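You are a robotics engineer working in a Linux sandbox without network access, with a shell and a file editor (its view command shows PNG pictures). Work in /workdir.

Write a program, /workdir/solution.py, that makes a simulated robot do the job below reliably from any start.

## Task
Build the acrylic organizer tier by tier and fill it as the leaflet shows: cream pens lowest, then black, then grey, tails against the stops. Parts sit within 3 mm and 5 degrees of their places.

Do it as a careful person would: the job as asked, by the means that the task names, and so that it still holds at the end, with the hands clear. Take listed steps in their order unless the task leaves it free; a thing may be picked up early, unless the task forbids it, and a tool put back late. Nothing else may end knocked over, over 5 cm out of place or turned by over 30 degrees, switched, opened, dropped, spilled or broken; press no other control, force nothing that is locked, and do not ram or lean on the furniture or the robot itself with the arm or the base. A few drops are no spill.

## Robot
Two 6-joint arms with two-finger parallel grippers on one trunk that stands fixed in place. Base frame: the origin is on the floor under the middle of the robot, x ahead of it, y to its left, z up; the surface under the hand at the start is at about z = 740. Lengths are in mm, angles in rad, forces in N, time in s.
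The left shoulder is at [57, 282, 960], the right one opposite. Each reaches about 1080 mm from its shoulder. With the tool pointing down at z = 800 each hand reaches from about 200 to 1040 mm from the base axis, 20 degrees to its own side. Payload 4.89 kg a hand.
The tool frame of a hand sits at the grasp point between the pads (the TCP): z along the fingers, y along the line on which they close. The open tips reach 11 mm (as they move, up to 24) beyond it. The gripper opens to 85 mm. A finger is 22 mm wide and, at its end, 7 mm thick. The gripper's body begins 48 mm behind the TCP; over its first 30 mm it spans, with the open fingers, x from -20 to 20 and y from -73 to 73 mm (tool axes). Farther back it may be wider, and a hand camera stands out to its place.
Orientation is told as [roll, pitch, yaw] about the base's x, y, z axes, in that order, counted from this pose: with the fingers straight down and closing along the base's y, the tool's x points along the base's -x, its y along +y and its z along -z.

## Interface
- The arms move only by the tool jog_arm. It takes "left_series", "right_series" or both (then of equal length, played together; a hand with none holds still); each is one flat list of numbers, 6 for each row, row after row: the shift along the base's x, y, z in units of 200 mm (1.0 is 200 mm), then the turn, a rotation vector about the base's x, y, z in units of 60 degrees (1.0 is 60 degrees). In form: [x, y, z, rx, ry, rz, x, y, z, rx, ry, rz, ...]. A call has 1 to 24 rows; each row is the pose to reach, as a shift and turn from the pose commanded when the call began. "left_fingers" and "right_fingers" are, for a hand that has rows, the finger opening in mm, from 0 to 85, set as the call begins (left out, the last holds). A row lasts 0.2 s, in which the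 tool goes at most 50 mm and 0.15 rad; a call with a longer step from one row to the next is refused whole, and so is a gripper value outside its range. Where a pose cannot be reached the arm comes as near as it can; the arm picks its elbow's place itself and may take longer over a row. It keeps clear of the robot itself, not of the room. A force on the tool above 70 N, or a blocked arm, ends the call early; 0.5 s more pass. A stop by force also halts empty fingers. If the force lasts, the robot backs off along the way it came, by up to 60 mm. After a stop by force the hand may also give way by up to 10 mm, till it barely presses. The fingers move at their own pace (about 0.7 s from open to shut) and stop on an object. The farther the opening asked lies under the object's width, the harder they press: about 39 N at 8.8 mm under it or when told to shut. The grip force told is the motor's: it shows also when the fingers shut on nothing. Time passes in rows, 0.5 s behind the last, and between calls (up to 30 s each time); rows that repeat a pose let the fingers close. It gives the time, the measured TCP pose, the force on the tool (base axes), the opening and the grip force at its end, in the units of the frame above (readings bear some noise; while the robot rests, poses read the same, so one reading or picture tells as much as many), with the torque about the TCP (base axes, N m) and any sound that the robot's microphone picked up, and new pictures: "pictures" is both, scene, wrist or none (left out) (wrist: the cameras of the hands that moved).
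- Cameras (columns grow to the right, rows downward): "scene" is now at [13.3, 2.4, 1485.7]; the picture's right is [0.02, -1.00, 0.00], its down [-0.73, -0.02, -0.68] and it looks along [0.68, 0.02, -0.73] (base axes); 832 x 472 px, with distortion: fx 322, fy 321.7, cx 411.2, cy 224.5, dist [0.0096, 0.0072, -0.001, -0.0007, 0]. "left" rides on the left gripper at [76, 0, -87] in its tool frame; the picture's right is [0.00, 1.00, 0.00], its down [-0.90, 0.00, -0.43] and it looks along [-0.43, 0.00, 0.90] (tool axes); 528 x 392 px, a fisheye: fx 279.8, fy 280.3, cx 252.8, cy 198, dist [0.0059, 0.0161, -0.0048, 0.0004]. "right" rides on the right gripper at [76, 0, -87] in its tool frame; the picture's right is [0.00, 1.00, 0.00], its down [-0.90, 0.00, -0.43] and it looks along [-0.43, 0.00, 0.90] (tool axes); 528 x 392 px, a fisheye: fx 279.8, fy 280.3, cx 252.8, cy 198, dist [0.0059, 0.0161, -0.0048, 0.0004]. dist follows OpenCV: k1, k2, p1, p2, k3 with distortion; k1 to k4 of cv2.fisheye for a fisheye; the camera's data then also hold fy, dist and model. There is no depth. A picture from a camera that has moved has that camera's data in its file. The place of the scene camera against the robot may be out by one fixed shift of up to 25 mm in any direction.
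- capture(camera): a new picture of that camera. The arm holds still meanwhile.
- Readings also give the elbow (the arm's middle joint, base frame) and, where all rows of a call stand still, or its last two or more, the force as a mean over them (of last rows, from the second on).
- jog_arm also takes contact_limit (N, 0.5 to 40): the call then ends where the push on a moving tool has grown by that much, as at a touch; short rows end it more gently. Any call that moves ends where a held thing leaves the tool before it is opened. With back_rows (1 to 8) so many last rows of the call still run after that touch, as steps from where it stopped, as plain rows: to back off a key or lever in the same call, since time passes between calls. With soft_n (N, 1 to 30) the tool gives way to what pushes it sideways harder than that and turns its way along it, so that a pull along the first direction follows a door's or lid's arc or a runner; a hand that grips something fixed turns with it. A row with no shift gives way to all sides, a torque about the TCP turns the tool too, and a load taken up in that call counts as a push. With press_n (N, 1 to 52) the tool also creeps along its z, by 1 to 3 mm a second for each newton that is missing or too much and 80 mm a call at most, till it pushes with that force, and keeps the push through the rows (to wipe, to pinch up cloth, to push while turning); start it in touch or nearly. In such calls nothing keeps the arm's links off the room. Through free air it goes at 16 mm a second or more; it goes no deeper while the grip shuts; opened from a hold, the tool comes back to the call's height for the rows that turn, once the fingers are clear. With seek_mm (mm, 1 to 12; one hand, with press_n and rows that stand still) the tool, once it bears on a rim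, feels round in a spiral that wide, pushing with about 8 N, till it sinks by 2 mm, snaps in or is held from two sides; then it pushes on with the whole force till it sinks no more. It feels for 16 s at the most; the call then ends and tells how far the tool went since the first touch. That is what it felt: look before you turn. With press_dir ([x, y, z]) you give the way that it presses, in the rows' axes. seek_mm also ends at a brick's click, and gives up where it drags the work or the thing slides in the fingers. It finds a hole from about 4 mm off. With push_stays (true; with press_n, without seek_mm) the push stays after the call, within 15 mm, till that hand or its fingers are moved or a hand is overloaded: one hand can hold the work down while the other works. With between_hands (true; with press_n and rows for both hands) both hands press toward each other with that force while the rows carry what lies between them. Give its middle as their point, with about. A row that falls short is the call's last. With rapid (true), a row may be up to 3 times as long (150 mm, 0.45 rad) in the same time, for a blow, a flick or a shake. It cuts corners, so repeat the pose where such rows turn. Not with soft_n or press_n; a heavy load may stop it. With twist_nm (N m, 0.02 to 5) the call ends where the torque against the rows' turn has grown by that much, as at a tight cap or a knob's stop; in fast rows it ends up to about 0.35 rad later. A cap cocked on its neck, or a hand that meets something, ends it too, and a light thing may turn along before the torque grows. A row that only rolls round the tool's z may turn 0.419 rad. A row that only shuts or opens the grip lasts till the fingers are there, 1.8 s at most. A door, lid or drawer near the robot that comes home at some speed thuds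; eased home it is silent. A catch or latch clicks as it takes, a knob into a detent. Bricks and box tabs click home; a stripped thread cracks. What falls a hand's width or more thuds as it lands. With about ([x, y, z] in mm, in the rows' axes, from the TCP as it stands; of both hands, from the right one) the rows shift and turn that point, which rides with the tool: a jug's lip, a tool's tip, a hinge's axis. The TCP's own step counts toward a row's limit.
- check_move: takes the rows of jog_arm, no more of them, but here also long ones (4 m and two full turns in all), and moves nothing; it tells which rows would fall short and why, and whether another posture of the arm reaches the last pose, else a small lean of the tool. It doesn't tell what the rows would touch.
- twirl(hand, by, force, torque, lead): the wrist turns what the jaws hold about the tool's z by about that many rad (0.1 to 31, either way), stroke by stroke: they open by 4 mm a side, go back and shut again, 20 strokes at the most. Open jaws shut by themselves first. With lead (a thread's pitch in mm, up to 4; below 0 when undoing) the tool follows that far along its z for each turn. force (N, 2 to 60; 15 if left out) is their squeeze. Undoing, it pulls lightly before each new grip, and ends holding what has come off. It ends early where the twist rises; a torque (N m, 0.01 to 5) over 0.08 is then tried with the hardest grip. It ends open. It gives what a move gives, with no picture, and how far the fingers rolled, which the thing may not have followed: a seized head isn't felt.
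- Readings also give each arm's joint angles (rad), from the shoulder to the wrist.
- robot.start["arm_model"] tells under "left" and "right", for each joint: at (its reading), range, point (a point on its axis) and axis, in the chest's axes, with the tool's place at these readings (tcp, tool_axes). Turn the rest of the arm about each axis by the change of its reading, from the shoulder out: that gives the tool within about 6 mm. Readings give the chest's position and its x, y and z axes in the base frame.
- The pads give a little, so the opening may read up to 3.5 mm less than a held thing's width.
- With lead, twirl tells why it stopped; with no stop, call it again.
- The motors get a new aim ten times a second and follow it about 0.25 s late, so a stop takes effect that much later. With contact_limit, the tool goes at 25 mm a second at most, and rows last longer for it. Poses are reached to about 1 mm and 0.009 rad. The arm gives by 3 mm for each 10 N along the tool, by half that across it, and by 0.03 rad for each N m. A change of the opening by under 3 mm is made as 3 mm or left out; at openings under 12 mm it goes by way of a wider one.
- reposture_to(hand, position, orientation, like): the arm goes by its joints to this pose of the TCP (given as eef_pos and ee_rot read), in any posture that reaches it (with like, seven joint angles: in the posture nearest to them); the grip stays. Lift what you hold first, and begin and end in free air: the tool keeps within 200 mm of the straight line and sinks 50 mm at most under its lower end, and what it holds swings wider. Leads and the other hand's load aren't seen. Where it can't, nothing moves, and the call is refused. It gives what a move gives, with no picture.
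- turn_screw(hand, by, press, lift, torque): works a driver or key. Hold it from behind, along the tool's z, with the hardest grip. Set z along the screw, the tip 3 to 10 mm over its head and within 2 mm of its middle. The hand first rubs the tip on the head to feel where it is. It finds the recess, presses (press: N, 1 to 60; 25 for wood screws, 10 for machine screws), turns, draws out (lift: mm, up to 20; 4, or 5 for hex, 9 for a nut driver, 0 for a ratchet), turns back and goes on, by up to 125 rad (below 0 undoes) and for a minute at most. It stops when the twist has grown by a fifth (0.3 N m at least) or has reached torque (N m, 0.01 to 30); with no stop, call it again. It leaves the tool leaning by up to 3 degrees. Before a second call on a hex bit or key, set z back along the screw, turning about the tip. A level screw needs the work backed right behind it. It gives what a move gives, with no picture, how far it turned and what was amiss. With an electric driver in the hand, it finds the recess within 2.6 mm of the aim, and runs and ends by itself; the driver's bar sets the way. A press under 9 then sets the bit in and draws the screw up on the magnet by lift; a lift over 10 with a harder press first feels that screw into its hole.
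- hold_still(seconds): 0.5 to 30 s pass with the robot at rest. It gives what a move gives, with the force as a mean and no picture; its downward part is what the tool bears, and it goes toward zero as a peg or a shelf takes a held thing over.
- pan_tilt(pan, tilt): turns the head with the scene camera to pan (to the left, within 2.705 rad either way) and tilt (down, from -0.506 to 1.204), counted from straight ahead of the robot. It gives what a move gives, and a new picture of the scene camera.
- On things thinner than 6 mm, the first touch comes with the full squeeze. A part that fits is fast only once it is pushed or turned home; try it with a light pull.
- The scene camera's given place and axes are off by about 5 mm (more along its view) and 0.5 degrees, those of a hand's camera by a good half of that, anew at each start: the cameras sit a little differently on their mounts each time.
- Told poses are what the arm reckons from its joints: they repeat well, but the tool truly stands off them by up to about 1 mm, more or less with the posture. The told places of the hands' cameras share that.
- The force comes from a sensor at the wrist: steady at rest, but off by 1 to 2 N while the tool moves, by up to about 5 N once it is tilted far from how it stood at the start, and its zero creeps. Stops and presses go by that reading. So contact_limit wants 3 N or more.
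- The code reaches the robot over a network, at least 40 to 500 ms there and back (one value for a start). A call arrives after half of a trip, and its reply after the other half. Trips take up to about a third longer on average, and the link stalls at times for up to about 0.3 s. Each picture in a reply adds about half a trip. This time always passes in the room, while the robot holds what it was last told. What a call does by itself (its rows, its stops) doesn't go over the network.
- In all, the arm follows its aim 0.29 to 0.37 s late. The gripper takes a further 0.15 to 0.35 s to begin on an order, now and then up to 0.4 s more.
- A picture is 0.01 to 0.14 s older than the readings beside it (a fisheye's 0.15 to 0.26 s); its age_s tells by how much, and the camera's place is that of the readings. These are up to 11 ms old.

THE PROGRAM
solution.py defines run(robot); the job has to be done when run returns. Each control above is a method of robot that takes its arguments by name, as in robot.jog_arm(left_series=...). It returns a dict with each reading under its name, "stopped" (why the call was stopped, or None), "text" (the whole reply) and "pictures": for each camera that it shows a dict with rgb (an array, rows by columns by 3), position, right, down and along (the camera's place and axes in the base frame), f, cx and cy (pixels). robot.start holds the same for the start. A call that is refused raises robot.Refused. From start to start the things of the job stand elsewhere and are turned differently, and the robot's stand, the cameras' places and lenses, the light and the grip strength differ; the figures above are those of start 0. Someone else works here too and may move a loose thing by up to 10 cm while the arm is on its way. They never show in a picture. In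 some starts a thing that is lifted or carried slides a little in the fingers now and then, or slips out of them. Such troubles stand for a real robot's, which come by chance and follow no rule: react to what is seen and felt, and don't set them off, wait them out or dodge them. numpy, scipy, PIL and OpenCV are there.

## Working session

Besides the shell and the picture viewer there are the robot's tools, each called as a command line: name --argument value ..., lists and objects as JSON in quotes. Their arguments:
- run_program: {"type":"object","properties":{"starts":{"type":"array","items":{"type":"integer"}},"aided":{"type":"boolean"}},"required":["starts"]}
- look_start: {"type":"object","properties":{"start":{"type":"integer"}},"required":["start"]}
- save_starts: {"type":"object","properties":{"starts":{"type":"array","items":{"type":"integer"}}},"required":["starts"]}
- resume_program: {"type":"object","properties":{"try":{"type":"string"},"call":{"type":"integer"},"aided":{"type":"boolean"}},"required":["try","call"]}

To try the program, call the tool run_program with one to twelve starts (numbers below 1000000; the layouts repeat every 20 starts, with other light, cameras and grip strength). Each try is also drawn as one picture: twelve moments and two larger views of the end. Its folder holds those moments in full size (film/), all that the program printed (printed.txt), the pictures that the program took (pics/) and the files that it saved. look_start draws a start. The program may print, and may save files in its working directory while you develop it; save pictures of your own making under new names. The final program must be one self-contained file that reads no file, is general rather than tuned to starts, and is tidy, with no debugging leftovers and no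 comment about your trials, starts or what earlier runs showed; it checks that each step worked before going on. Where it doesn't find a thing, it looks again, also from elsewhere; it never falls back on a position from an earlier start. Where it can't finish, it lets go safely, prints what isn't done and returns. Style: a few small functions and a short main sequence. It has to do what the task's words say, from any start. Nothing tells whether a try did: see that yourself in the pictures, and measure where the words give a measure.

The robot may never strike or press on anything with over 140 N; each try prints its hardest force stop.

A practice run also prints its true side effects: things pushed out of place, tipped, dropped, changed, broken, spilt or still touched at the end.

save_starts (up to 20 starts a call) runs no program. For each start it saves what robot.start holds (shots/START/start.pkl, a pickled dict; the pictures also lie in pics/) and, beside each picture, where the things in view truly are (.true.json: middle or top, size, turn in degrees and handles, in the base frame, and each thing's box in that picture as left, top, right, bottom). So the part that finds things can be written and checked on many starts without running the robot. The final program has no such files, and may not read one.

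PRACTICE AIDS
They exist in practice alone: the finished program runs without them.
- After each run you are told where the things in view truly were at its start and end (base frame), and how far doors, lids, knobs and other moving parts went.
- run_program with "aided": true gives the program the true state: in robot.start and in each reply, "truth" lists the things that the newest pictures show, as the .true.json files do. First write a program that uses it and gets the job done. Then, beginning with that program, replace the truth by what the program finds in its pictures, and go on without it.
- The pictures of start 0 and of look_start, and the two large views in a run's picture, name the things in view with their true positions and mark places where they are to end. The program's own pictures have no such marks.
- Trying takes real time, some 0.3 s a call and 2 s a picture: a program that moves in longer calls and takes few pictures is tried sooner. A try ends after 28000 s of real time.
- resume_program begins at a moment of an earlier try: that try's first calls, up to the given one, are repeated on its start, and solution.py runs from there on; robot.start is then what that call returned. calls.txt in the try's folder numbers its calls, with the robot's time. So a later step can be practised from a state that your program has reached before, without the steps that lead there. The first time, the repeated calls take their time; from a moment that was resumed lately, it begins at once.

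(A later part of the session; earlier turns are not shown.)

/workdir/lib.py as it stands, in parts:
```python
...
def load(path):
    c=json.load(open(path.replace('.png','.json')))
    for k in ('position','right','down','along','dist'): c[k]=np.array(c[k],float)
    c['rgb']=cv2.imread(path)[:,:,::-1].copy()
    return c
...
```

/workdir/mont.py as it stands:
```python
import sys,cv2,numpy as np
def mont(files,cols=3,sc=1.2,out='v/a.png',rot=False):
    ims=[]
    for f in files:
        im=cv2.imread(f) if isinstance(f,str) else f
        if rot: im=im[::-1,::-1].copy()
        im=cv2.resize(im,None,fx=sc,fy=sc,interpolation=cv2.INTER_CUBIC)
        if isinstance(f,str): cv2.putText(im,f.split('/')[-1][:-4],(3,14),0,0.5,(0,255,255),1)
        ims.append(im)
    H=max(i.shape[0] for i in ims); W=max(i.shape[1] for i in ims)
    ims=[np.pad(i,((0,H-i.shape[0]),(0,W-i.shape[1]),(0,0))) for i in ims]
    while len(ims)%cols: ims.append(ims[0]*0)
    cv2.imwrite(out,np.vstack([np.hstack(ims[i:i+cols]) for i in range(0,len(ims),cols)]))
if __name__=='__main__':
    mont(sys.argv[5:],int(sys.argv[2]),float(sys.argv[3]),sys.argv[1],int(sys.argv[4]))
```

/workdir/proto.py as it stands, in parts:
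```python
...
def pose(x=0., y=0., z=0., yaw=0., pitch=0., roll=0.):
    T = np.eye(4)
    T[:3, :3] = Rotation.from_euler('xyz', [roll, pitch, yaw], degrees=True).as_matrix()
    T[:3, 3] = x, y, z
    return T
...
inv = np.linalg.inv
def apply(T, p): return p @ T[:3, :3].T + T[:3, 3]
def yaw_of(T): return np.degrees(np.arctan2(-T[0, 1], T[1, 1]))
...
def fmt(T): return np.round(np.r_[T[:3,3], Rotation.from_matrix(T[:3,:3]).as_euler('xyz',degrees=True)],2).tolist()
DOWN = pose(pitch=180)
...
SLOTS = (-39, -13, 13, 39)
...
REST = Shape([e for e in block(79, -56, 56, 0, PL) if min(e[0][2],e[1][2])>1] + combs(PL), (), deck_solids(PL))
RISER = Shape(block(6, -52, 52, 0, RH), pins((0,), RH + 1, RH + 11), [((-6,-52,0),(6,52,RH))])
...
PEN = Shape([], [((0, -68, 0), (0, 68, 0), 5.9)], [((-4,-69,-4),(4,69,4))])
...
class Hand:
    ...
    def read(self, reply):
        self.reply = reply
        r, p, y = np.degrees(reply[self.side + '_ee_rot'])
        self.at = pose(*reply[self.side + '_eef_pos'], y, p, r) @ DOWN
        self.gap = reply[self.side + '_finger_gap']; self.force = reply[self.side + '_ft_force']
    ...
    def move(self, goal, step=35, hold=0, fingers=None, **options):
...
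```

```bash
cd /workdir; sed -n 38,130p runs/006_start1/printed.txt | cut -c1-130
```

```text
 placed [-0.29, 0.15, -0.04, -0.1, 0.0, 0.06] (0.77, 126) base [-0.16, -0.28, 0.09, -0.0, -0.07, -0.05] (0.78, 744)
riser 165.9 seen [617.8, 375.81, 743.99, -0.0, -0.0, -88.77] (1.0, 140)
      TRUTH acrylic riser [619.0, 375.0, 799.0] -89.0 1
 inhand [0.43, 0.47, -0.47, -0.27, 0.0, 0.04] (0.86, 76) 12.0 [0.5, -0.2, -0.4]
      TRUTH acrylic riser [441.0, 150.0, 808.0] -157.0 1
 inhand [0.04, 0.15, -0.76, -0.07, -0.0, 0.13] (0.8, 76) 12.0
 base [-0.83, -0.3, -0.61, 0.0, 0.09, 0.48] (0.52, 836)
   stopped: stopped in row 8 (left hand): the force on the tool changed by as much as was asked; the commanded pose now lies on th
 down [-0.55, -0.53, -7.24, -0.04, 0.25, 0.07] [0.6, -0.6, 1.0] 12.0
      TRUTH acrylic riser [441.0, 149.0, 791.0] -157.0 0
 placed [0.54, 2.75, 0.32, 0.23, 0.0, -0.01] (0.94, 140) base [0.33, 1.27, 0.0, 0.01, 0.05, 0.06] (0.61, 1008)
riser 189.7 seen [482.22, 374.68, 743.96, -0.0, 0.0, -88.7] (1.0, 140)
      TRUTH acrylic riser [482.0, 375.0, 799.0] -88.0 1
 inhand [-0.06, -0.07, 0.19, 0.1, -0.0, 0.08] (0.63, 78) 12.0 [0.5, -0.1, -1.1]
      TRUTH acrylic riser [569.0, 206.0, 808.0] -156.0 0
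 inhand [-0.03, -0.16, -0.29, -0.53, 0.0, 0.08] (0.65, 78) 12.0
 base [-0.68, 0.62, 0.25, -0.01, -0.01, 0.21] (0.74, 971)
 down [0.45, 0.33, -0.26, -0.19, -0.06, 0.06] [2.9, -0.4, 2.9] 12.0
      TRUTH acrylic riser [569.0, 207.0, 783.0] -156.0 0
 placed [-0.43, -0.09, -0.41, -0.08, 0.0, 0.19] (0.93, 140) base [0.14, -0.24, -0.02, -0.0, -0.03, 0.15] (0.73, 1153)
rest 214.6 seen [616.73, 520.24, 744.66, 0.0, 0.0, -88.68] (0.9, 747)
      TRUTH acrylic pen rest [617.0, 520.0, 787.0] -89.0 0
 inhand [-0.28, 0.19, 0.27, -0.26, -0.17, 0.32] (0.89, 435) 75.2 [0.5, -0.3, -1.6]
      TRUTH acrylic pen rest [504.0, 179.0, 833.0] 23.0 0
 inhand [0.04, 0.09, 0.06, 0.15, -0.11, 0.02] (0.95, 435) 75.2
 base [-0.08, 1.05, 0.36, -0.01, 0.04, -0.28] (0.75, 970)
   stopped: stopped in row 6 (left hand): the force on the tool changed by as much as was asked; the commanded pose now lies on th
 down [-0.27, 0.51, -11.41, -0.43, -0.26, 0.03] [1.7, -0.3, 0.0] 75.2
      TRUTH acrylic riser [572.0, 208.0, 784.0] -157.0 8
      TRUTH acrylic riser [444.0, 150.0, 791.0] -157.0 9
      TRUTH acrylic pen rest [512.0, 183.0, 819.0] 23.0 8
 placed [0.1, -0.24, -0.42, -0.58, 0.0, 0.31] (0.32, 810) base [0.2, -0.0, -0.07, 0.03, 0.0, -0.01] (0.66, 1236)
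pen 245.2 seen [454.86, -47.08, 755.94, -0.0, 0.0, -92.68] (0.7, 126)
      TRUTH technical pen [454.0, -46.0, 786.0] 87.0 90
 inhand [-0.7, 0.2, -1.08, 0.62, 0.0, -0.08] (0.95, 60) 12.0 [-0.4, -0.1, 0.1]
      TRUTH technical pen [475.0, 146.0, 844.0] -156.0 82
 inhand [0.09, -0.1, -0.82, 0.79, 0.0, -0.04] (0.88, 59) 12.0
 base [0.3, 0.24, -0.31, 0.01, 0.01, -0.32] (0.37, 1312)
   stopped: stopped in row 4 (right hand): the force on the tool changed by as much as was asked; the commanded pose now lies on t
 down [3.45, -0.43, -22.02, 0.1, -0.02, 0.28] [-1.2, -0.3, 2.2] 11.5
      TRUTH technical pen [485.0, 152.0, 834.0] 42.0 82
 placed [-0.77, -0.23, -0.02, 0.04, -0.0, 1.5] (0.55, 126) base [0.79, -0.25, -0.29, -0.0, 0.0, -0.62] (0.4, 1609)
pen 271.0 seen [447.66, -159.78, 755.99, 0.0, 0.0, 86.36] (0.38, 135)
!!! NOT SEEN
pen 280.3 seen [607.46, -111.91, 756.0, 0.0, -0.0, -91.25] (0.55, 126)
      TRUTH technical pen [607.0, -111.0, 786.0] 89.0 90
 inhand [0.8, -0.37, -1.25, 0.43, 0.0, -0.01] (0.85, 60) 12.0 [0.2, -0.3, 0.1]
      TRUTH technical pen [523.0, 167.0, 844.0] -157.0 82
 inhand [0.08, 0.05, -0.75, 0.78, -0.0, 0.05] (0.86, 59) 12.0
 base [-0.11, -0.36, 0.19, -0.0, -0.01, 0.1] (0.33, 1209)
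   stopped: stopped in row 4 (right hand): the force on the tool changed by as much as was asked; the commanded pose now lies on t
 down [2.11, 0.29, -15.4, 0.24, -0.41, 0.06] [-0.5, -0.2, 0.7] 12.0
      TRUTH technical pen [532.0, 172.0, 826.0] -170.0 82
 placed [-1.69, -0.0, -0.2, -0.18, 0.0, 1.6] (0.6, 126) base [-0.04, -0.57, 0.35, -0.01, -0.02, 0.06] (0.34, 1476)
pen 306.2 seen [604.31, -168.08, 755.99, 0.0, -0.0, -92.43] (0.75, 126)
      TRUTH technical pen [604.0, -168.0, 786.0] 88.0 90
 inhand [0.83, -0.23, -1.07, 0.7, -0.0, 0.04] (0.9, 59) 12.0 [-0.2, -0.1, 0.0]
      TRUTH technical pen [548.0, 176.0, 844.0] -157.0 81
 inhand [-0.04, 0.01, -0.9, 1.35, -0.0, 0.04] (0.98, 59) 12.0
 base [0.01, -0.92, -0.11, -0.03, -0.01, 0.13] (0.36, 1250)
   stopped: stopped in row 9 (right hand): the force on the tool changed by as much as was asked; the commanded pose now lies on t
 down [1.03, -1.15, -3.43, -0.3, -0.09, -0.1] [-0.1, 0.1, 1.4] 12.0
      TRUTH technical pen [557.0, 179.0, 823.0] -158.0 82
 placed [0.73, -0.35, -0.09, -0.07, 0.0, 0.5] (0.39, 126) base [-0.12, -0.33, 0.01, -0.0, -0.0, 0.12] (0.4, 1504)
riser 337.1 seen [617.62, 412.04, 743.97, 0.0, 0.0, -88.79] (1.0, 140)
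      TRUTH acrylic riser [618.0, 412.0, 798.0] -89.0 0
 inhand [0.34, 0.22, -0.55, -0.05, 0.0, 0.11] (0.91, 78) 12.0 [0.8, -0.2, -1.1]
      TRUTH acrylic riser [441.0, 150.0, 850.0] -157.0 1
 inhand [0.03, 0.24, -1.31, -0.32, 0.0, 0.07] (0.87, 77) 12.0
 base [-0.07, 0.14, -0.2, 0.01, 0.01, -0.04] (0.36, 1555)
   stopped: stopped in row 3 (left hand): the force on the tool changed by as much as was asked; the commanded pose now lies on th
 down [-1.17, 0.11, -19.28, 0.43, 0.27, -0.07] [0.6, -0.5, 2.5] 12.0
      TRUTH acrylic riser [445.0, 151.0, 845.0] -157.0 8
 placed [-1.14, -2.11, -0.04, -0.01, -0.0, 0.32] (0.59, 140) base [-0.7, 0.22, 0.23, 0.02, 0.03, 0.5] (0.49, 1779)
riser 359.8 seen [481.43, 410.73, 743.96, -0.0, -0.0, -88.8] (1.0, 140)
      TRUTH acrylic riser [482.0, 411.0, 799.0] -89.0 0
 inhand [-0.05, 0.67, -0.95, -0.21, 0.0, 0.15] (0.88, 76) 12.0 [0.9, 0.1, -0.7]
      TRUTH acrylic riser [568.0, 206.0, 850.0] -157.0 1
 inhand [0.0, 0.26, -1.11, -0.05, -0.0, 0.06] (0.92, 76) 12.0
 base [0.14, 1.02, 0.06, 0.08, -0.0, 0.35] (0.51, 1651)
 down [1.02, -0.62, -0.24, -0.06, 0.07, 0.18] [0.2, -0.3, 2.9] 12.0
      TRUTH acrylic riser [568.0, 208.0, 826.0] -157.0 8
 placed [-0.83, -1.13, 0.19, 0.25, -0.0, 1.65] (0.48, 140) base [-0.12, -0.23, 0.08, 0.07, 0.02, 0.12] (0.55, 1930)
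rest 384.6 seen [480.78, 518.9, 744.51, -0.0, 0.0, -88.69] (0.89, 741)
      TRUTH acrylic pen rest [480.0, 519.0, 787.0] -89.0 0
 inhand [-0.16, -0.52, 0.59, -0.06, -0.22, 0.08] (0.92, 432) 75.2 [0.1, 0.0, -1.5]
      TRUTH acrylic pen rest [505.0, 179.0, 876.0] 24.0 7
 inhand [-0.44, 0.08, -0.08, 0.44, 2.35, 0.42] (0.47, 434) 75.2
 base [-0.41, 0.83, 0.12, 0.0, 0.01, -0.28] (0.31, 1585)
   stopped: stopped in row 3 (left hand): the force on the tool changed by as much as was asked; the commanded pose now lies on th
 down [-1.4, -0.04, -23.49, -0.34, 0.62, -0.16] [1.4, 0.1, 2.0] 74.8
 placed [1.02, -0.38, -0.16, 0.07, -0.0, 0.11] (0.26, 823) base [0.21, 0.14, 0.5, -0.0, -0.01, -0.13] (0.34, 1768)
pen 413.6 seen [451.48, -102.89, 755.96, -0.01, -0.0, -93.25] (0.83, 126)
```

```bash
cd /workdir; ls runs/006_start0/pics | head -30; python3 - <<'E'
import json,glob,numpy as np
for s in (0,5):
  for f in sorted(glob.glob(f'runs/006_start{s}/pics/*right.json'))[:8]:
    c=json.load(open(f)); print(f.split('/')[-1],np.round(c['position'],1),np.round(c['right'],2),np.round(c['along'],2))
E
python3 mont.py v/a.png 2 1 0 runs/006_start0/film/01_26s.png runs/006_start0/film/02_60s.png runs/006_start0/film/10_508s.png runs/006_start0/film/11_589s.png
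```

```text
000_left.json
000_left.png
000_right.json
000_right.png
000_scene.json
000_scene.png
005_left.json
005_left.png
007_left.json
007_left.png
011_left.json
011_left.png
014_left.json
014_left.png
019_right.json
019_right.png
022_right.json
022_right.png
026_right.json
026_right.png
029_right.json
029_right.png
034_right.json
034_right.png
041_right.json
041_right.png
042_scene.json
042_scene.png
046_right.json
046_right.png
000_right.json [ 575.5 -349.5 1136.6] [ 0.  1. -0.] [ 0.43 -0.   -0.9 ]
019_right.json [621.9  80.  963.8] [ 0.  1. -0.] [ 0.43 -0.   -0.9 ]
022_right.json [711.6 154.9 963.7] [ 0.98 -0.17 -0.  ] [-0.08 -0.43 -0.9 ]
026_right.json [711.6   4.3 963.8] [-0.99 -0.17  0.  ] [-0.08  0.42 -0.9 ]
029_right.json [684.1  56.  975.8] [-0.49  0.87 -0.  ] [ 0.12  0.07 -0.99]
034_right.json [ 520.7 -214.   914.8] [-0.48  0.85 -0.21] [ 0.53  0.09 -0.84]
041_right.json [ 521.1 -212.8 1078.8] [-0.47  0.86 -0.21] [ 0.53  0.08 -0.85]
046_right.json [ 539.5 -246.3  920.4] [-0.03  1.    0.  ] [ 0.43  0.02 -0.9 ]
000_right.json [ 510.5 -171.2 1159.9] [ 0.  1. -0.] [ 0.43 -0.   -0.9 ]
019_right.json [589.9 119.6 963.8] [-0.  1. -0.] [ 0.43 -0.   -0.9 ]
022_right.json [679.7 194.8 963.4] [ 0.98 -0.17 -0.  ] [-0.08 -0.42 -0.9 ]
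026_right.json [679.7  44.3 963.7] [-0.99 -0.17  0.  ] [-0.08  0.42 -0.9 ]
029_right.json [653.1  98.1 975.4] [-0.45  0.9   0.  ] [ 0.12  0.06 -0.99]
034_right.json [ 425.8 -137.8  914.5] [-0.39  0.9  -0.19] [ 0.53  0.05 -0.85]
041_right.json [ 424.8 -134.9 1079.3] [-0.37  0.91 -0.19] [ 0.53  0.03 -0.85]
047_right.json [ 443.4 -172.8  921. ] [0.02 1.   0.  ] [ 0.43 -0.01 -0.9 ]
```

View /workdir/v/a.png

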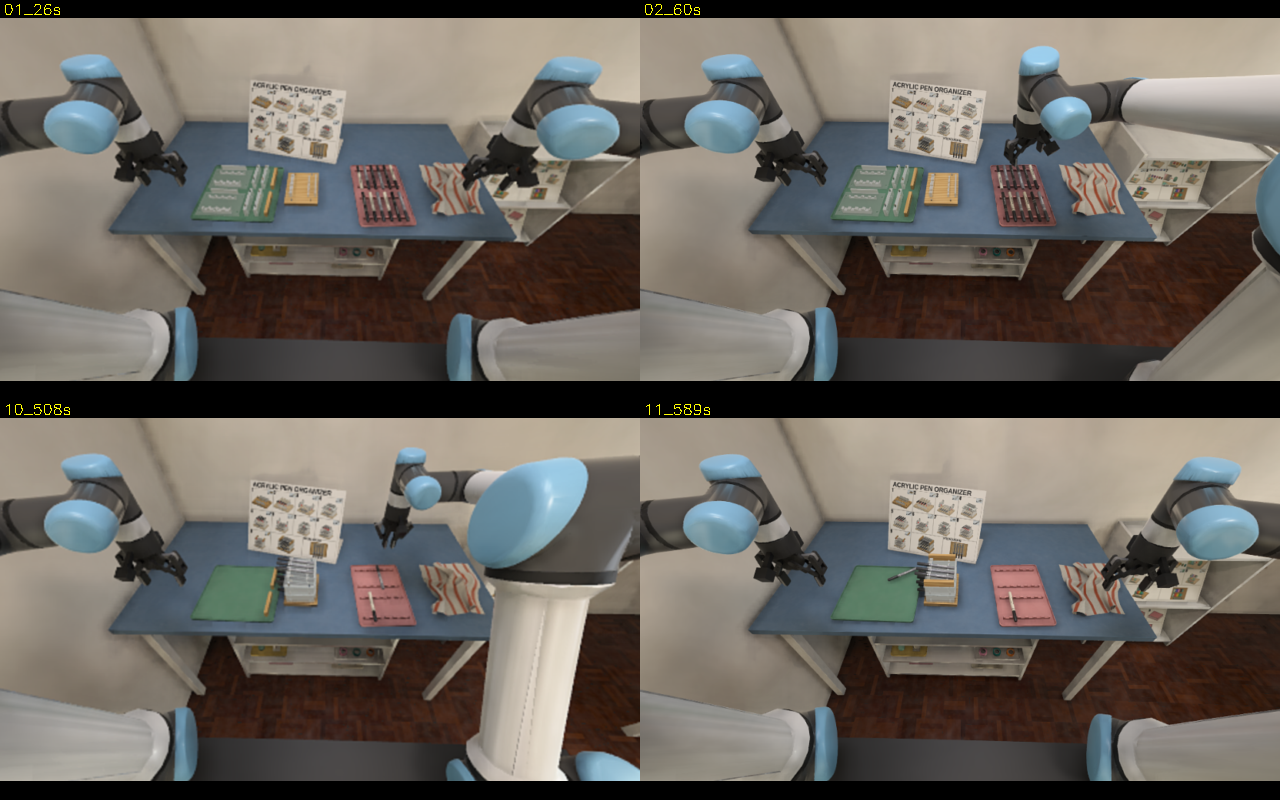

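```bash
cd /workdir; python3 - <<'E'
import re,json,glob,numpy as np
for s in (0,1,2,3,5,7):
    L=open(f'runs/006_start{s}/printed.txt').read().split('\n')
    print('==',s, [np.round(json.load(open(f))['right'],2).tolist() for f in sorted(glob.glob(f'runs/006_start{s}/pics/*right.json'))[4:5]])
    cur=''
    for l in L:
        if 'seen' in l: cur=l[:12]
        m=re.match(r' inhand (\[.*?\]) (\(.*?\)) (\S+)',l)
        if m:
            v=eval(m[1])
            if max(abs(np.array(v[:3])))>2 or max(abs(np.array(v[3:])))>2: print(cur,l[:110])
        if 'NOT SEEN' in l: print(prev)
        prev=l
E
grep -n -A3 -B3 'NOT SEEN' runs/006_start7/printed.txt | cut -c1-140
```

```text
== 0 [[-0.49, 0.87, -0.0]]
riser 370.8   inhand [-0.05, 0.41, -2.34, -0.37, 0.0, 0.0] (0.81, 78) 12.0
== 1 [[0.0, 1.0, 0.0]]
pen 108.2 se  inhand [0.23, 0.19, 2.09, -0.48, 0.0, 0.03] (0.98, 56) 12.0
pen 271.0 seen [447.66, -159.78, 755.99, 0.0, 0.0, 86.36] (0.38, 135)
rest 384.6 s  inhand [-0.44, 0.08, -0.08, 0.44, 2.35, 0.42] (0.47, 434) 75.2
rail 550.1 s  inhand [-0.05, -2.37, -0.04, -0.79, 0.0, 0.12] (0.78, 58) 12.0
== 2 [[0.0, 1.0, -0.0]]
riser 160.0   inhand [0.04, 0.21, -2.42, 0.39, -0.0, 0.07] (0.99, 78) 12.0
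riser 347.2   inhand [-0.14, 0.29, -3.53, 1.28, 0.0, 0.0] (0.77, 78) 12.0
riser 369.8   inhand [-0.0, -0.03, -3.4, 0.4, -0.0, 0.04] (0.77, 78) 12.0
== 3 [[-0.0, 1.0, 0.0]]
pen 597.4 seen [606.95, -179.54, 756.0, 0.0, -0.0, 86.17] (0.48, 130)
== 5 [[-0.45, 0.9, 0.0]]
riser 157.2   inhand [-0.78, 0.15, -2.37, -0.38, 0.0, 0.05] (0.6, 84) 12.1
riser 184.3   inhand [-0.44, 2.52, -4.37, 1.98, 0.0, -0.01] (0.6, 85) 12.1
rest 211.9 seen [674.16, 474.08, 743.98, -0.0, 0.0, -86.6] (0.38, 700)
== 7 [[0.0, 1.0, -0.0]]
pen 105.8 se  inhand [-0.0, 0.12, 2.13, 0.67, -0.0, 0.01] (0.89, 56) 12.0
pen 279.4 seen [511.99, -337.7, 756.0, 0.0, 0.0, 86.72] (0.32, 130)
pen 315.2 se  inhand [0.8, -1.06, -2.12, 1.35, -0.0, 0.04] (0.87, 61) 12.0 [-0.3, -0.3, -0.2]
74-      TRUTH technical pen [630.0, 31.0, 819.0] 76.0 82
75- placed [0.29, -0.35, -0.51, 0.07, -0.0, 0.07] (1.0, 126) base [0.21, 0.06, -0.72, 0.01, -0.01, -0.0] (0.77, 1492)
76-pen 279.4 seen [511.99, -337.7, 756.0, 0.0, 0.0, 86.72] (0.32, 130)
77:!!! NOT SEEN
78-pen 289.4 seen [669.18, -287.93, 756.0, 0.0, -0.0, -91.69] (0.82, 126)
79-      TRUTH technical pen [671.0, -287.0, 785.0] 89.0 90
80- inhand [0.5, 0.64, -1.2, 1.37, -0.0, 0.04] (0.8, 61) 12.0 [-0.6, 0.2, -0.7]
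```

```bash
cd /workdir; ls runs/006_start7/pics/*scene.png runs/006_start1/pics/*scene.png runs/006_start5/pics/*scene.png runs/006_start3/pics/*scene.png; for s in 7 1 5 3; do ls runs/006_start$s/pics/*.png | grep -B2 scene | tail -n +4 | tr '\n' ' '; echo; done
```

```text
runs/006_start1/pics/000_scene.png
runs/006_start1/pics/209_scene.png
runs/006_start3/pics/000_scene.png
runs/006_start3/pics/394_scene.png
runs/006_start5/pics/000_scene.png
runs/006_start5/pics/042_scene.png
runs/006_start5/pics/162_scene.png
runs/006_start7/pics/000_scene.png
runs/006_start7/pics/213_scene.png
-- runs/006_start7/pics/208_right.png runs/006_start7/pics/212_right.png runs/006_start7/pics/213_scene.png 
-- runs/006_start1/pics/205_right.png runs/006_start1/pics/208_right.png runs/006_start1/pics/209_scene.png 
-- runs/006_start5/pics/034_right.png runs/006_start5/pics/041_right.png runs/006_start5/pics/042_scene.png -- runs/006_start5/pics/157_left.png runs/006_start5/pics/161_left.png runs/006_start5/pics/162_scene.png 
-- runs/006_start3/pics/390_right.png runs/006_start3/pics/393_right.png runs/006_start3/pics/394_scene.png 
```

```bash
cd /workdir; python3 mont.py v/a.png 3 1.1 0 runs/006_start7/pics/208_right.png runs/006_start1/pics/205_right.png runs/006_start3/pics/390_right.png runs/006_start5/pics/157_left.png runs/006_start5/pics/005_left.png runs/006_start5/pics/019_right.png; cat runs/006_start5/pics/005_left.json; cat runs/006_start5/pics/019_right.json;cat runs/006_start0/pics/005_left.json
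```

```text
{"position": [590.3, 117.2, 962.1], "right": [-0.0009, 1.0, 0.0005], "down": [0.9032, 0.0006, 0.4291], "along": [0.4291, 0.0009, -0.9032], "f": 279.8, "cx": 252.8, "cy": 198.0, "fy": 280.3, "dist": [0.0059, 0.0161, -0.0048, 0.0004], "model": "fisheye", "age_s": 0.211}{"position": [589.9, 119.6, 963.8], "right": [-0.0001, 1.0, -0.0004], "down": [0.9027, 0.0003, 0.4303], "along": [0.4303, -0.0004, -0.9027], "f": 279.8, "cx": 252.8, "cy": 198.0, "fy": 280.3, "dist": [0.0059, 0.0161, -0.0048, 0.0004], "model": "fisheye", "age_s": 0.162}{"position": [622.2, 79.4, 962.8], "right": [0.0004, 1.0, -0.0003], "down": [0.9027, -0.0002, 0.4303], "along": [0.4303, -0.0005, -0.9027], "f": 279.8, "cx": 252.8, "cy": 198.0, "fy": 280.3, "dist": [0.0059, 0.0161, -0.0048, 0.0004], "model": "fisheye", "age_s": 0.209}
```

View /workdir/v/a.png

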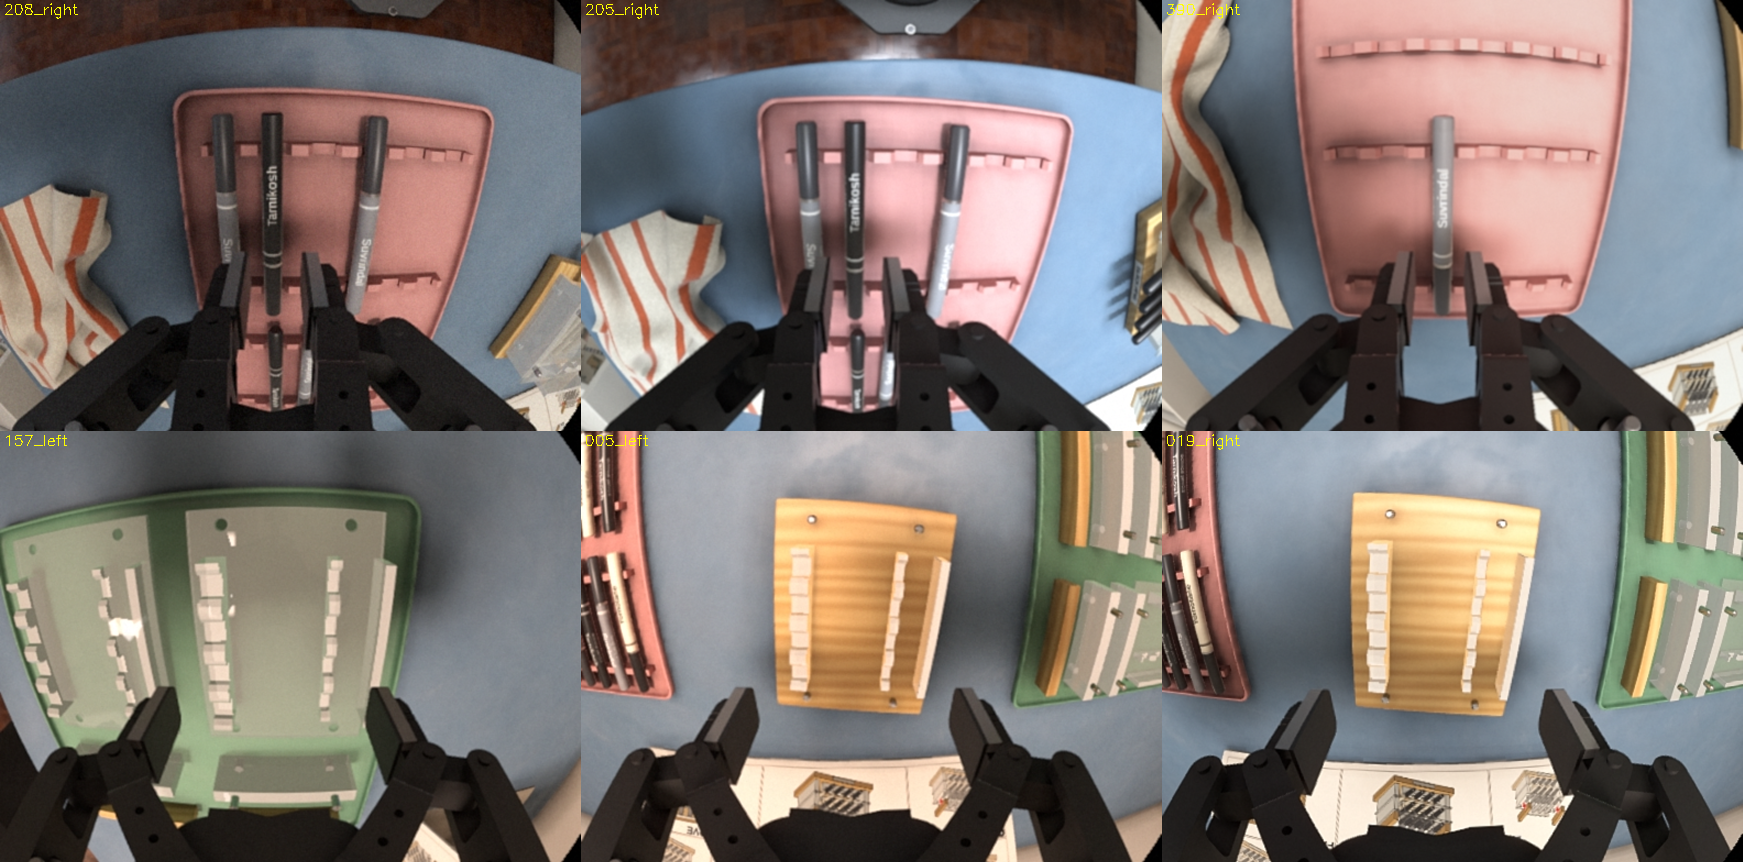

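```bash
cd /workdir; cat > c1.py <<'E'
from proto import *
import json,glob,pickle
def truth(s):
    t=json.load(open(f'shots/{s}/pics/000_scene.true.json')); return t if isinstance(t,list) else t.get('things',t)
def half(h,g):  # half width at height above the tip
    return np.interp(h,[0,37,51,93,105,125,400],[g/2+7,g/2+10,g/2+33,65,65,42,45])
def stackpts(tiers,pens):
    P=[]
    for k in range(tiers):
        z=18+42*k
        P.append(apply(pose(z=z-4),REST.rows[:,:3]))
        for x in (-70,70):
            if k: P.append(apply(pose(x,0,z-42),RISER.rows[:,:3]))
        if k<pens:
            for x in SLOTS:
                for d in ((6,0,0),(-6,0,0),(0,0,6)): P.append(apply(pose(x,29,z+5.15,roll=-8.2)@pose(0,-50.8,6),PEN.rows[:,:3]+d))
    return np.vstack(P)
def clear(B,pts,P,tipz,g):
    q=apply(inv(P),apply(B,pts)); h=q[:,2]+P[2,3]-tipz; q=q[h>0]; h=h[h>0]
    w=np.array([half(np.linspace(0,a,12),g).max() for a in h]); l=np.where(h>95,40,20)
    dx=abs(q[:,0])-w; dy=abs(q[:,1])-l
    return np.where((dx<0)&(dy<0),np.maximum(dx,dy),np.hypot(np.maximum(dx,0),np.maximum(dy,0))).min()
if __name__=='__main__':
  for s in range(20):
    tr=truth(s)
    def get(n): return [pose(*t['centre'][:2],t['foot_top_z'][0],t['yaw']) for t in tr if t['name']==n]
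    B=get('organizer base')[0]; rests=get('acrylic pen rest'); rails=[r@pose(180) for r in rests]
    c=get('calligraphy pen')[0]@pose(z=6,yaw=180)
    def pen(row,col): return c@pose((col-2)*28,row*156,0)
    print(s,np.round(B[:2,3]),round(yaw_of(B)),'rail end',[round(clear(B,stackpts(3,3),r,754,22)) for r in rails],'rail t1',[round(clear(B,stackpts(2,1),r,754,22)) for r in rails],
      'riser t2',[round(clear(B,stackpts(2,2),r@pose(108),763,22)) for r in rests],'black',round(clear(B,stackpts(2,2),pen(0,0),749,22)),'grey',[round(clear(B,stackpts(3,3),pen(*a),749,22)) for a in ((0,2),(1,1))], 'pens',np.round(pen(0,0)[:2,3]),np.round(pen(1,5)[:2,3]),'rest',[np.round(r[:2,3]).tolist() for r in rests])
E
python3 c1.py
```

```text
0 [698.  79.] -180 rail end [-3, -37] rail t1 [20, -1] riser t2 [54, 46] black 130 grey [173, 141] pens [ 606. -160.] [ 767. -295.] rest [[616.0, 380.0], [752.0, 376.0]]
1 [506. 180.] 23 rail end [24, 47] rail t1 [43, 62] riser t2 [116, 132] black 71 grey [119, 117] pens [454. -47.] [ 602. -195.] rest [[481.0, 519.0], [617.0, 520.0]]
2 [587. 101.] -104 rail end [39, 62] rail t1 [67, 88] riser t2 [141, 171] black 50 grey [84, 66] pens [519. -61.] [ 654. -221.] rest [[539.0, 472.0], [675.0, 471.0]]
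3 [476. 123.] -76 rail end [39, 50] rail t1 [65, 70] riser t2 [146, 142] black 75 grey [108, 127] pens [458. -85.] [ 604. -236.] rest [[465.0, 484.0], [601.0, 472.0]]
4 [463. -33.] -34 rail end [26, 71] rail t1 [51, 93] riser t2 [128, 157] black 54 grey [99, 96] pens [ 407. -241.] [ 561. -384.] rest [[427.0, 325.0], [563.0, 325.0]]
5 [666. 118.] -5 rail end [52, 51] rail t1 [77, 67] riser t2 [146, 143] black 100 grey [129, 82] pens [513. -91.] [ 667. -234.] rest [[537.0, 467.0], [673.0, 474.0]]
6 [568. 161.] -90 rail end [-7, 17] rail t1 [20, 29] riser t2 [106, 108] black 104 grey [138, 110] pens [498. -64.] [ 654. -204.] rest [[527.0, 475.0], [663.0, 475.0]]
7 [640. -13.] -105 rail end [16, 12] rail t1 [62, 38] riser t2 [103, 120] black 112 grey [145, 90] pens [ 517. -225.] [ 668. -370.] rest [[511.0, 316.0], [647.0, 324.0]]
8 [566. -19.] -175 rail end [10, 18] rail t1 [48, 62] riser t2 [95, 99] black 94 grey [138, 123] pens [ 514. -228.] [ 668. -371.] rest [[533.0, 326.0], [669.0, 324.0]]
9 [562. 151.] -105 rail end [23, -4] rail t1 [66, 22] riser t2 [102, 105] black 174 grey [203, 118] pens [ 399. -112.] [ 571. -232.] rest [[427.0, 475.0], [563.0, 475.0]]
10 [479.  64.] 7 rail end [19, 13] rail t1 [37, 36] riser t2 [111, 106] black 108 grey [160, 145] pens [ 467. -198.] [ 628. -333.] rest [[477.0, 389.0], [612.0, 371.0]]
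11 [571.  57.] 119 rail end [75, 29] rail t1 [98, 57] riser t2 [171, 118] black 66 grey [89, 50] pens [ 471. -105.] [ 625. -248.] rest [[478.0, 428.0], [614.0, 422.0]]
12 [539.  38.] 19 rail end [89, 43] rail t1 [109, 64] riser t2 [178, 140] black 28 grey [41, 33] pens [ 472. -111.] [ 628. -251.] rest [[461.0, 417.0], [596.0, 402.0]]
13 [541. 113.] 88 rail end [28, 66] rail t1 [56, 85] riser t2 [141, 152] black 53 grey [86, 75] pens [503. -60.] [ 657. -203.] rest [[524.0, 464.0], [660.0, 472.0]]
14 [525. -22.] -166 rail end [65, 56] rail t1 [105, 100] riser t2 [150, 143] black 43 grey [82, 78] pens [ 462. -186.] [ 620. -323.] rest [[480.0, 379.0], [616.0, 373.0]]
15 [620. -52.] 175 rail end [89, 36] rail t1 [122, 72] riser t2 [158, 119] black 88 grey [118, 70] pens [ 472. -219.] [ 628. -359.] rest [[472.0, 328.0], [608.0, 321.0]]
16 [644.  68.] -22 rail end [29, 54] rail t1 [56, 74] riser t2 [129, 143] black 31 grey [75, 51] pens [ 569. -100.] [ 712. -253.] rest [[551.0, 417.0], [686.0, 426.0]]
17 [616.  74.] 137 rail end [-1, 67] rail t1 [37, 107] riser t2 [84, 139] black 40 grey [74, 115] pens [ 622. -102.] [ 778. -242.] rest [[620.0, 416.0], [755.0, 426.0]]
18 [695. 167.] 149 rail end [91, 2] rail t1 [104, 42] riser t2 [158, 87] black 139 grey [167, 82] pens [549. -39.] [ 705. -179.] rest [[563.0, 525.0], [699.0, 516.0]]
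19 [561. 198.] -172 rail end [-8, 23] rail t1 [31, 48] riser t2 [76, 85] black 97 grey [139, 129] pens [503. -16.] [ 657. -159.] rest [[527.0, 525.0], [663.0, 525.0]]
```

```bash
cd /workdir; sed -n 104,134p runs/006_start2/printed.txt | cut -c1-130; for s in 0 1 2 3 5 7; do echo == $s; grep -A1 -E '^(pen|riser|rest)' runs/006_start$s/printed.txt | grep -E 'TRUTH|seen' | awk '{printf "%s ", $0} /TRUTH/{print ""}' | python3 -c "
import sys,re
for l in sys.stdin:
    m=re.findall(r'seen \[(\S+), (\S+), (\S+),[^T]*TRUTH \D*\[(\S+), (\S+), (\S+)\] (\S+) (\S+)',l)
    if m:
        a=[float(x) for x in m[-1]]; print((round(a[3]-a[0]),round(a[4]-a[1]),round(a[5]-a[2]),int(a[7])),end='')
print()"; done
```

```text
 placed [0.25, -0.27, -0.25, -0.14, -0.0, -0.15] (1.0, 126) base [-0.12, -0.24, -0.51, 0.03, -0.04, 0.03] (0.7, 1467)
riser 347.2 seen [676.07, 363.31, 744.07, 0.0, 0.0, -90.09] (1.0, 140)
      TRUTH acrylic riser [675.0, 363.0, 798.0] -90.0 0
 inhand [0.28, -0.25, 0.58, -0.13, 0.0, 0.02] (0.99, 78) 12.0 [0.4, -0.4, -1.6]
      TRUTH acrylic riser [605.0, 174.0, 845.0] -104.0 1
 inhand [-0.14, 0.29, -3.53, 1.28, 0.0, 0.0] (0.77, 78) 12.0
 base [0.69, 0.2, -1.19, -0.03, -0.02, 0.19] (0.66, 1643)
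   stopped: stopped in row 10 (left hand): the force on the tool changed by as much as was asked; the commanded pose now lies on t
 down [-0.31, -0.23, -3.09, 0.02, -0.25, -0.01] [0.1, 0.0, 0.9] 12.0
      TRUTH acrylic riser [606.0, 173.0, 825.0] -104.0 0
 placed [0.39, 1.24, -0.22, 0.25, -0.0, 0.25] (0.91, 140) base [-0.06, 0.15, -0.11, -0.04, 0.01, -0.01] (0.72, 1821)
riser 369.8 seen [540.19, 363.18, 744.07, 0.0, -0.0, -90.12] (1.0, 140)
      TRUTH acrylic riser [539.0, 363.0, 799.0] -90.0 1
 inhand [0.69, -0.4, 0.67, 0.05, 0.0, -0.04] (0.94, 78) 12.0 [0.2, -0.4, -0.8]
      TRUTH acrylic riser [571.0, 38.0, 845.0] -104.0 1
 inhand [-0.0, -0.03, -3.4, 0.4, -0.0, 0.04] (0.77, 78) 12.0
 base [-0.21, -0.25, 0.7, -0.03, -0.01, 0.1] (0.62, 1638)
   stopped: stopped in row 8 (left hand): the force on the tool changed by as much as was asked; the commanded pose now lies on th
 down [-0.1, -0.71, -6.48, 0.02, 0.21, 0.12] [-0.3, -0.7, -0.4] 12.0
      TRUTH acrylic riser [571.0, 37.0, 825.0] -104.0 0
 placed [0.71, 0.24, -0.37, -0.23, 0.0, 0.62] (0.91, 140) base [0.25, 0.32, 0.12, -0.03, 0.02, -0.23] (0.66, 1963)
rest 394.6 seen [540.2, 471.56, 744.09, -0.0, 0.0, -90.05] (0.83, 792)
      TRUTH acrylic pen rest [540.0, 471.0, 787.0] -90.0 0
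 inhand [-0.89, 0.53, 0.85, -0.3, 0.27, 0.24] (0.77, 445) 74.8 [0.2, -0.7, -1.3]
      TRUTH acrylic pen rest [589.0, 105.0, 870.0] -104.0 1
 inhand [-0.06, 0.14, 0.4, 0.66, -0.43, -0.06] (0.29, 445) 74.8
 base [0.05, -0.47, 0.44, 0.0, -0.01, 0.23] (0.6, 1610)
   stopped: stopped in row 8 (left hand): the force on the tool changed by as much as was asked; the commanded pose now lies on th
 down [-0.66, -0.36, -7.22, 0.58, 0.18, -0.07] [-0.1, -0.8, 0.1] 74.8
      TRUTH acrylic pen rest [588.0, 104.0, 851.0] -104.0 0
 placed [0.24, 0.56, -0.35, -0.22, 0.0, 0.02] (0.77, 797) base [-0.24, 0.3, -0.59, -0.0, -0.01, -0.03] (0.61, 1782)
== 0
(1, -56, 30, 90)(1, 0, 30, 90)(1, 0, 31, 90)(-1, 0, 55, 0)(-1, 0, 55, 0)(-1, -1, 43, 0)(1, 0, 30, 90)(0, 0, 30, 90)(1, 0, 31, 90)(1, 0, 30, 90)(-1, 0, 56, 1)(-1, 0, 55, 1)(0, 0, 43, 0)(1, 1, 31, 90)
== 1
(-1, 1, 30, 90)(0, 1, 30, 90)(-1, 1, 30, 90)(0, 1, 30, 90)(1, -1, 55, 1)(0, 0, 55, 1)(0, 0, 42, 0)(-1, 1, 30, 90)(159, 49, 30, 90)(0, 0, 30, 90)(0, 0, 54, 0)(1, 0, 55, 0)(-1, 0, 42, 0)(0, 1, 30, 90)
== 2
(-1, 0, 30, 90)(0, 0, 29, 90)(0, 0, 30, 90)(0, 0, 29, 90)(-1, 0, 55, 0)(-1, 0, 54, 1)(0, 1, 44, 0)(0, 0, 30, 90)(0, 0, 30, 90)(0, 0, 30, 90)(0, 0, 30, 90)(-1, 0, 54, 0)(-1, 0, 55, 1)(0, -1, 43, 0)(-1, 0, 30, 90)
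== 3
(1, 0, 30, 90)(1, 0, 30, 90)(0, -1, 30, 90)(1, 0, 30, 90)(-2, 0, 55, 1)(-2, 1, 55, 1)(-1, 0, 42, 0)(1, 0, 30, 90)(0, 0, 30, 90)(1, -1, 30, 90)(1, -2, 30, 90)(-1, 0, 55, 0)(-2, 0, 55, 1)(0, -1, 43, 0)(0, -2, 30, 90)
== 5
(-1, -56, 30, 90)(0, 0, 30, 90)(0, 0, 31, 90)(-2, -1, 55, 0)(-1, 0, 54, 1)
== 7
(2, 0, 30, 90)(2, 0, 30, 90)(0, 1, 29, 90)(2, 0, 30, 90)(1, 0, 55, 0)(0, 0, 54, 0)(1, 0, 42, 0)(2, 1, 30, 90)(159, 51, 29, 90)(-1, 1, 30, 90)(0, 0, 55, 1)(-1, 0, 55, 0)(0, 0, 43, 0)(2, 1, 30, 90)
```

```bash
cd /workdir; cat > t3.py <<'E'

def run(robot):
    h=Hand(robot,'right') if 'right_eef_pos' in robot.start and 'arm_model' in robot.start else None
    print(robot.start.keys())
    if h is None:
        h=Hand.__new__(Hand); h.robot,h.side,h.mount,h.seen=robot,'right',np.eye(4),[]; h.axis=np.array([60,-420.])
        h.read(robot.hold_still(seconds=.5)); h.aim=h.at
    print(fmt(h.at))
    h.move(pose(738.8,79.5,867,0,25)@DOWN,hold=1)
    print(h.reply['text'][:900]); print({k:v for k,v in h.reply.items() if k not in('text','pictures')})
E
cat proto.py t3.py > solution.py; python3 - <<'E'
import pickle
for s in range(20):
    d=pickle.load(open(f'/workdir/shots/{s}/start.pkl','rb')); p=d['pictures']
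    print(s,[(p[k]['f'],p[k]['cx'],p[k]['cy']) for k in p],[round(x) for x in d['left_eef_pos']],[round(x) for x in d['right_eef_pos']],d.get('head pan, tilt'))
print(d.keys())
E
```

```text
0 [(322.0, 411.2, 224.5), (279.8, 252.8, 198.0), (279.8, 252.8, 198.0)] [665, 273, 1062] [653, -350, 1050] [0.024, 0.817]
1 [(388.4, 411.2, 224.5), (279.8, 252.8, 198.0), (279.8, 252.8, 198.0)] [538, 444, 1070] [544, -138, 1014] [0.269, 0.929]
2 [(313.5, 411.2, 224.5), (279.8, 252.8, 198.0), (279.8, 252.8, 198.0)] [718, 346, 989] [605, -187, 994] [0.183, 0.915]
3 [(330.6, 411.2, 224.5), (279.8, 252.8, 198.0), (279.8, 252.8, 198.0)] [621, 442, 1066] [585, -213, 1065] [0.251, 0.951]
4 [(402.2, 411.2, 224.5), (279.8, 252.8, 198.0), (279.8, 252.8, 198.0)] [549, 112, 1053] [578, -383, 1020] [0.009, 0.983]
5 [(343.6, 411.2, 224.5), (279.8, 252.8, 198.0), (279.8, 252.8, 198.0)] [513, 342, 1066] [587, -172, 1073] [0.133, 0.902]
6 [(342.3, 411.2, 224.5), (279.8, 252.8, 198.0), (279.8, 252.8, 198.0)] [530, 304, 1001] [582, -114, 1014] [0.33, 0.929]
7 [(388.0, 411.2, 224.5), (279.8, 252.8, 198.0), (279.8, 252.8, 198.0)] [535, 167, 1092] [563, -311, 1081] [0.066, 0.915]
8 [(334.4, 411.2, 224.5), (279.8, 252.8, 198.0), (279.8, 252.8, 198.0)] [622, 231, 1042] [523, -335, 1091] [-0.019, 0.888]
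9 [(345.7, 411.2, 224.5), (279.8, 252.8, 198.0), (279.8, 252.8, 198.0)] [657, 468, 989] [588, -223, 984] [0.311, 0.979]
10 [(406.7, 411.2, 224.5), (279.8, 252.8, 198.0), (279.8, 252.8, 198.0)] [534, 173, 1042] [520, -210, 1060] [0.113, 0.935]
11 [(365.1, 411.2, 224.5), (279.8, 252.8, 198.0), (279.8, 252.8, 198.0)] [566, 326, 1016] [601, -223, 1043] [0.188, 0.932]
12 [(299.0, 411.2, 224.5), (279.8, 252.8, 198.0), (279.8, 252.8, 198.0)] [651, 268, 989] [516, -219, 1082] [0.258, 0.967]
13 [(349.3, 411.2, 224.5), (279.8, 252.8, 198.0), (279.8, 252.8, 198.0)] [491, 340, 1064] [546, -127, 986] [0.138, 0.901]
14 [(338.0, 411.2, 224.5), (279.8, 252.8, 198.0), (279.8, 252.8, 198.0)] [520, 210, 1032] [601, -331, 1080] [0.082, 0.948]
15 [(335.5, 411.2, 224.5), (279.8, 252.8, 198.0), (279.8, 252.8, 198.0)] [550, 110, 1010] [560, -419, 1066] [0.007, 0.932]
16 [(344.6, 411.2, 224.5), (279.8, 252.8, 198.0), (279.8, 252.8, 198.0)] [612, 361, 1074] [584, -218, 1000] [0.117, 0.876]
17 [(318.6, 411.2, 224.5), (279.8, 252.8, 198.0), (279.8, 252.8, 198.0)] [542, 317, 1020] [696, -287, 1023] [0.115, 0.853]
18 [(304.2, 411.2, 224.5), (279.8, 252.8, 198.0), (279.8, 252.8, 198.0)] [600, 316, 1091] [536, -163, 1072] [0.37, 0.904]
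19 [(336.2, 411.2, 224.5), (279.8, 252.8, 198.0), (279.8, 252.8, 198.0)] [513, 419, 998] [593, -120, 1026] [0.286, 0.887]
dict_keys(['stopped', 'text', 'clock', 'left_eef_pos', 'left_ee_rot', 'left_ft_force', 'left_ft_torque', 'left_finger_gap', 'left_finger_force', 'left_joint angles', 'left_elbow', 'right_eef_pos', 'right_ee_rot', 'right_ft_force', 'right_ft_torque', 'right_finger_gap', 'right_finger_force', 'right_joint angles', 'right_elbow', 'chest position', 'chest axes', 'head pan, tilt', 'pictures', 'arm_model'])
```

resume_program --try "006_start0" --call 19

```text
start 0: the program ran to its end; ended at 44 s after 1 calls; force stops 0; side effects: none; picture: runs/007_start0/film.png
truly, at the start (base frame, mm): organizer base middle [698.0, 79.0, 760.0], turned -180.0 degrees; sign pen middle [610.0, -244.0, 756.0], turned 92.0 degrees; sign pen middle [762.0, -154.0, 756.0], turned -88.0 degrees; sign pen middle [768.0, -293.0, 756.0], turned 92.0 degrees; sign pen middle [607.0, -188.0, 756.0], turned 92.0 degrees; acrylic riser middle [613.0, 272.0, 769.0], turned -91.0 degrees; acrylic riser middle [749.0, 268.0, 769.0], turned -91.0 degrees; acrylic pen rest middle [616.0, 380.0, 757.0], turned -91.0 degrees; technical pen middle [606.0, -160.0, 756.0], turned 92.0 degrees; technical pen middle [764.0, -210.0, 756.0], turned 92.0 degrees; technical pen middle [611.0, -272.0, 756.0], turned -88.0 degrees; technical pen middle [767.0, -265.0, 756.0], turned 92.0 degrees; acrylic riser middle [612.0, 236.0, 769.0], turned -91.0 degrees; acrylic riser middle [748.0, 232.0, 769.0], turned -91.0 degrees; acrylic pen rest middle [752.0, 376.0, 757.0], turned -91.0 degrees; calligraphy pen middle [608.0, -216.0, 756.0], turned 92.0 degrees
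truly, at the end (base frame, mm): organizer base middle [698.0, 79.0, 760.0], turned -180.0 degrees; sign pen middle [610.0, -244.0, 756.0], turned 92.0 degrees; sign pen middle [762.0, -154.0, 756.0], turned -88.0 degrees; sign pen middle [768.0, -293.0, 756.0], turned 92.0 degrees; sign pen middle [607.0, -188.0, 756.0], turned 92.0 degrees; acrylic riser middle [613.0, 272.0, 769.0], turned -91.0 degrees; acrylic riser middle [749.0, 268.0, 769.0], turned -91.0 degrees; acrylic pen rest middle [616.0, 380.0, 757.0], turned -91.0 degrees; technical pen middle [606.0, -160.0, 756.0], turned 92.0 degrees; technical pen middle [764.0, -210.0, 756.0], turned 92.0 degrees; technical pen middle [611.0, -272.0, 756.0], turned -88.0 degrees; technical pen middle [767.0, -265.0, 756.0], turned 92.0 degrees; acrylic riser middle [612.0, 236.0, 769.0], turned -91.0 degrees; acrylic riser middle [748.0, 232.0, 769.0], turned -91.0 degrees; acrylic pen rest middle [752.0, 376.0, 757.0], turned -91.0 degrees; calligraphy pen middle [608.0, -216.0, 756.0], turned 92.0 degrees
dict_keys(['stopped', 'text', 'clock', 'left_eef_pos', 'left_ee_rot', 'left_ft_force', 'left_ft_torque', 'left_finger_gap', 'left_finger_force', 'left_joint angles', 'left_elbow', 'right_eef_pos', 'right_ee_rot', 'right_ft_force', 'right_ft_torque', 'right_finger_gap', 'right_finger_force', 'right_joint angles', 'right_elbow', "right joints allow a turn about the tool's z of", 'chest position', 'chest axes', 'head pan, tilt', 'pictures', 'arm_model'])
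[699.3, 79.1, 877.0, 179.83, 0.11, -80.13]
clock: 44.2
left_eef_pos: [479.8, 419.5, 999.9]
left_ee_rot: [0.002, 0.002, 0.0]
left_ft_force: [0.0, 0.5, -0.2]
left_ft_torque: [-0.07, -0.02, 0.0]
left_finger_gap: 85.1
left_finger_force: 0.1
left_joint angles: [-0.323, -0.162, 0.0, 2.091, 1.927, 1.573, -0.323]
left_elbow: [-3.0, 391.9, 1378.9]
right_eef_pos: [725.9, 78.6, 869.5]
right_ee_rot: [-0.004, 0.306, 0.511]
right_ft_force: [0.1, 0.1, 1.4]
right_ft_torque: [0.0, -0.02, -0.01]
right_finger_gap: 85.1
right_finger_force: 0.0
right_joint angles: [0.485, 1.33, 0.0, 0.063, 1.089, 1.583, -0.026]
right_elbow: [422.1, -222.0, 1061.1]
right hand out of reach, approached as far as the arm can: row 13 (row 13: joint 3 at its end (1 is at the shoulder); short by 4.0 mm and 0.105 rad)
right joints allow a turn about the tool's z of: [2.967, -2.967]
chest position: [0.2, 0.0, 959.9]
chest axes: [[1.0, 0.0, -0.0001], [0.0, 1.0, 0.0], [0.0001, 
{'stopped': None, 'clock': 44.2, 'left_eef_pos': [479.8, 419.5, 999.9], 'left_ee_rot': [0.002, 0.002, 0.0], 'left_ft_force': [0.0, 0.5, -0.2], 'left_ft_torque': [-0.07, -0.02, 0.0], 'left_finger_gap': 85.1, 'left_finger_force': 0.1, 'left_joint angles': [-0.323, -0.162, 0.0, 2.091, 1.927, 1.573, -0.323], 'left_elbow': [-3.0, 391.9, 1378.9], 'right_eef_pos': [725.9, 78.6, 869.5], 'right_ee_rot': [-0.004, 0.306, 0.511], 'right_ft_force': [0.1, 0.1, 1.4], 'right_ft_torque': [0.0, -0.02, -0.01], 'right_finger_gap': 85.1, 'right_finger_force': 0.0, 'right_joint angles': [0.485, 1.33, 0.0, 0.063, 1.089, 1.583, -0.026], 'right_elbow': [422.1, -222.0, 1061.1], 'right hand out of reach, approached as far as the arm can': 'row 13 (row 13: joint 3 at its end (1 is at the shoulder); short by 4.0 mm and 0.105 rad)', "right joints allow a turn about the tool's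 z of": [2.967, -2.967], 'chest position': [0.2, 0.0, 959.9], 'chest axes': [[1.0, 0.0, -0.0001], [0.0, 1.0, 0.0], [0.0001, 0.0, 1.0]], 'head pan, tilt': [0.024, 0.817]}
```

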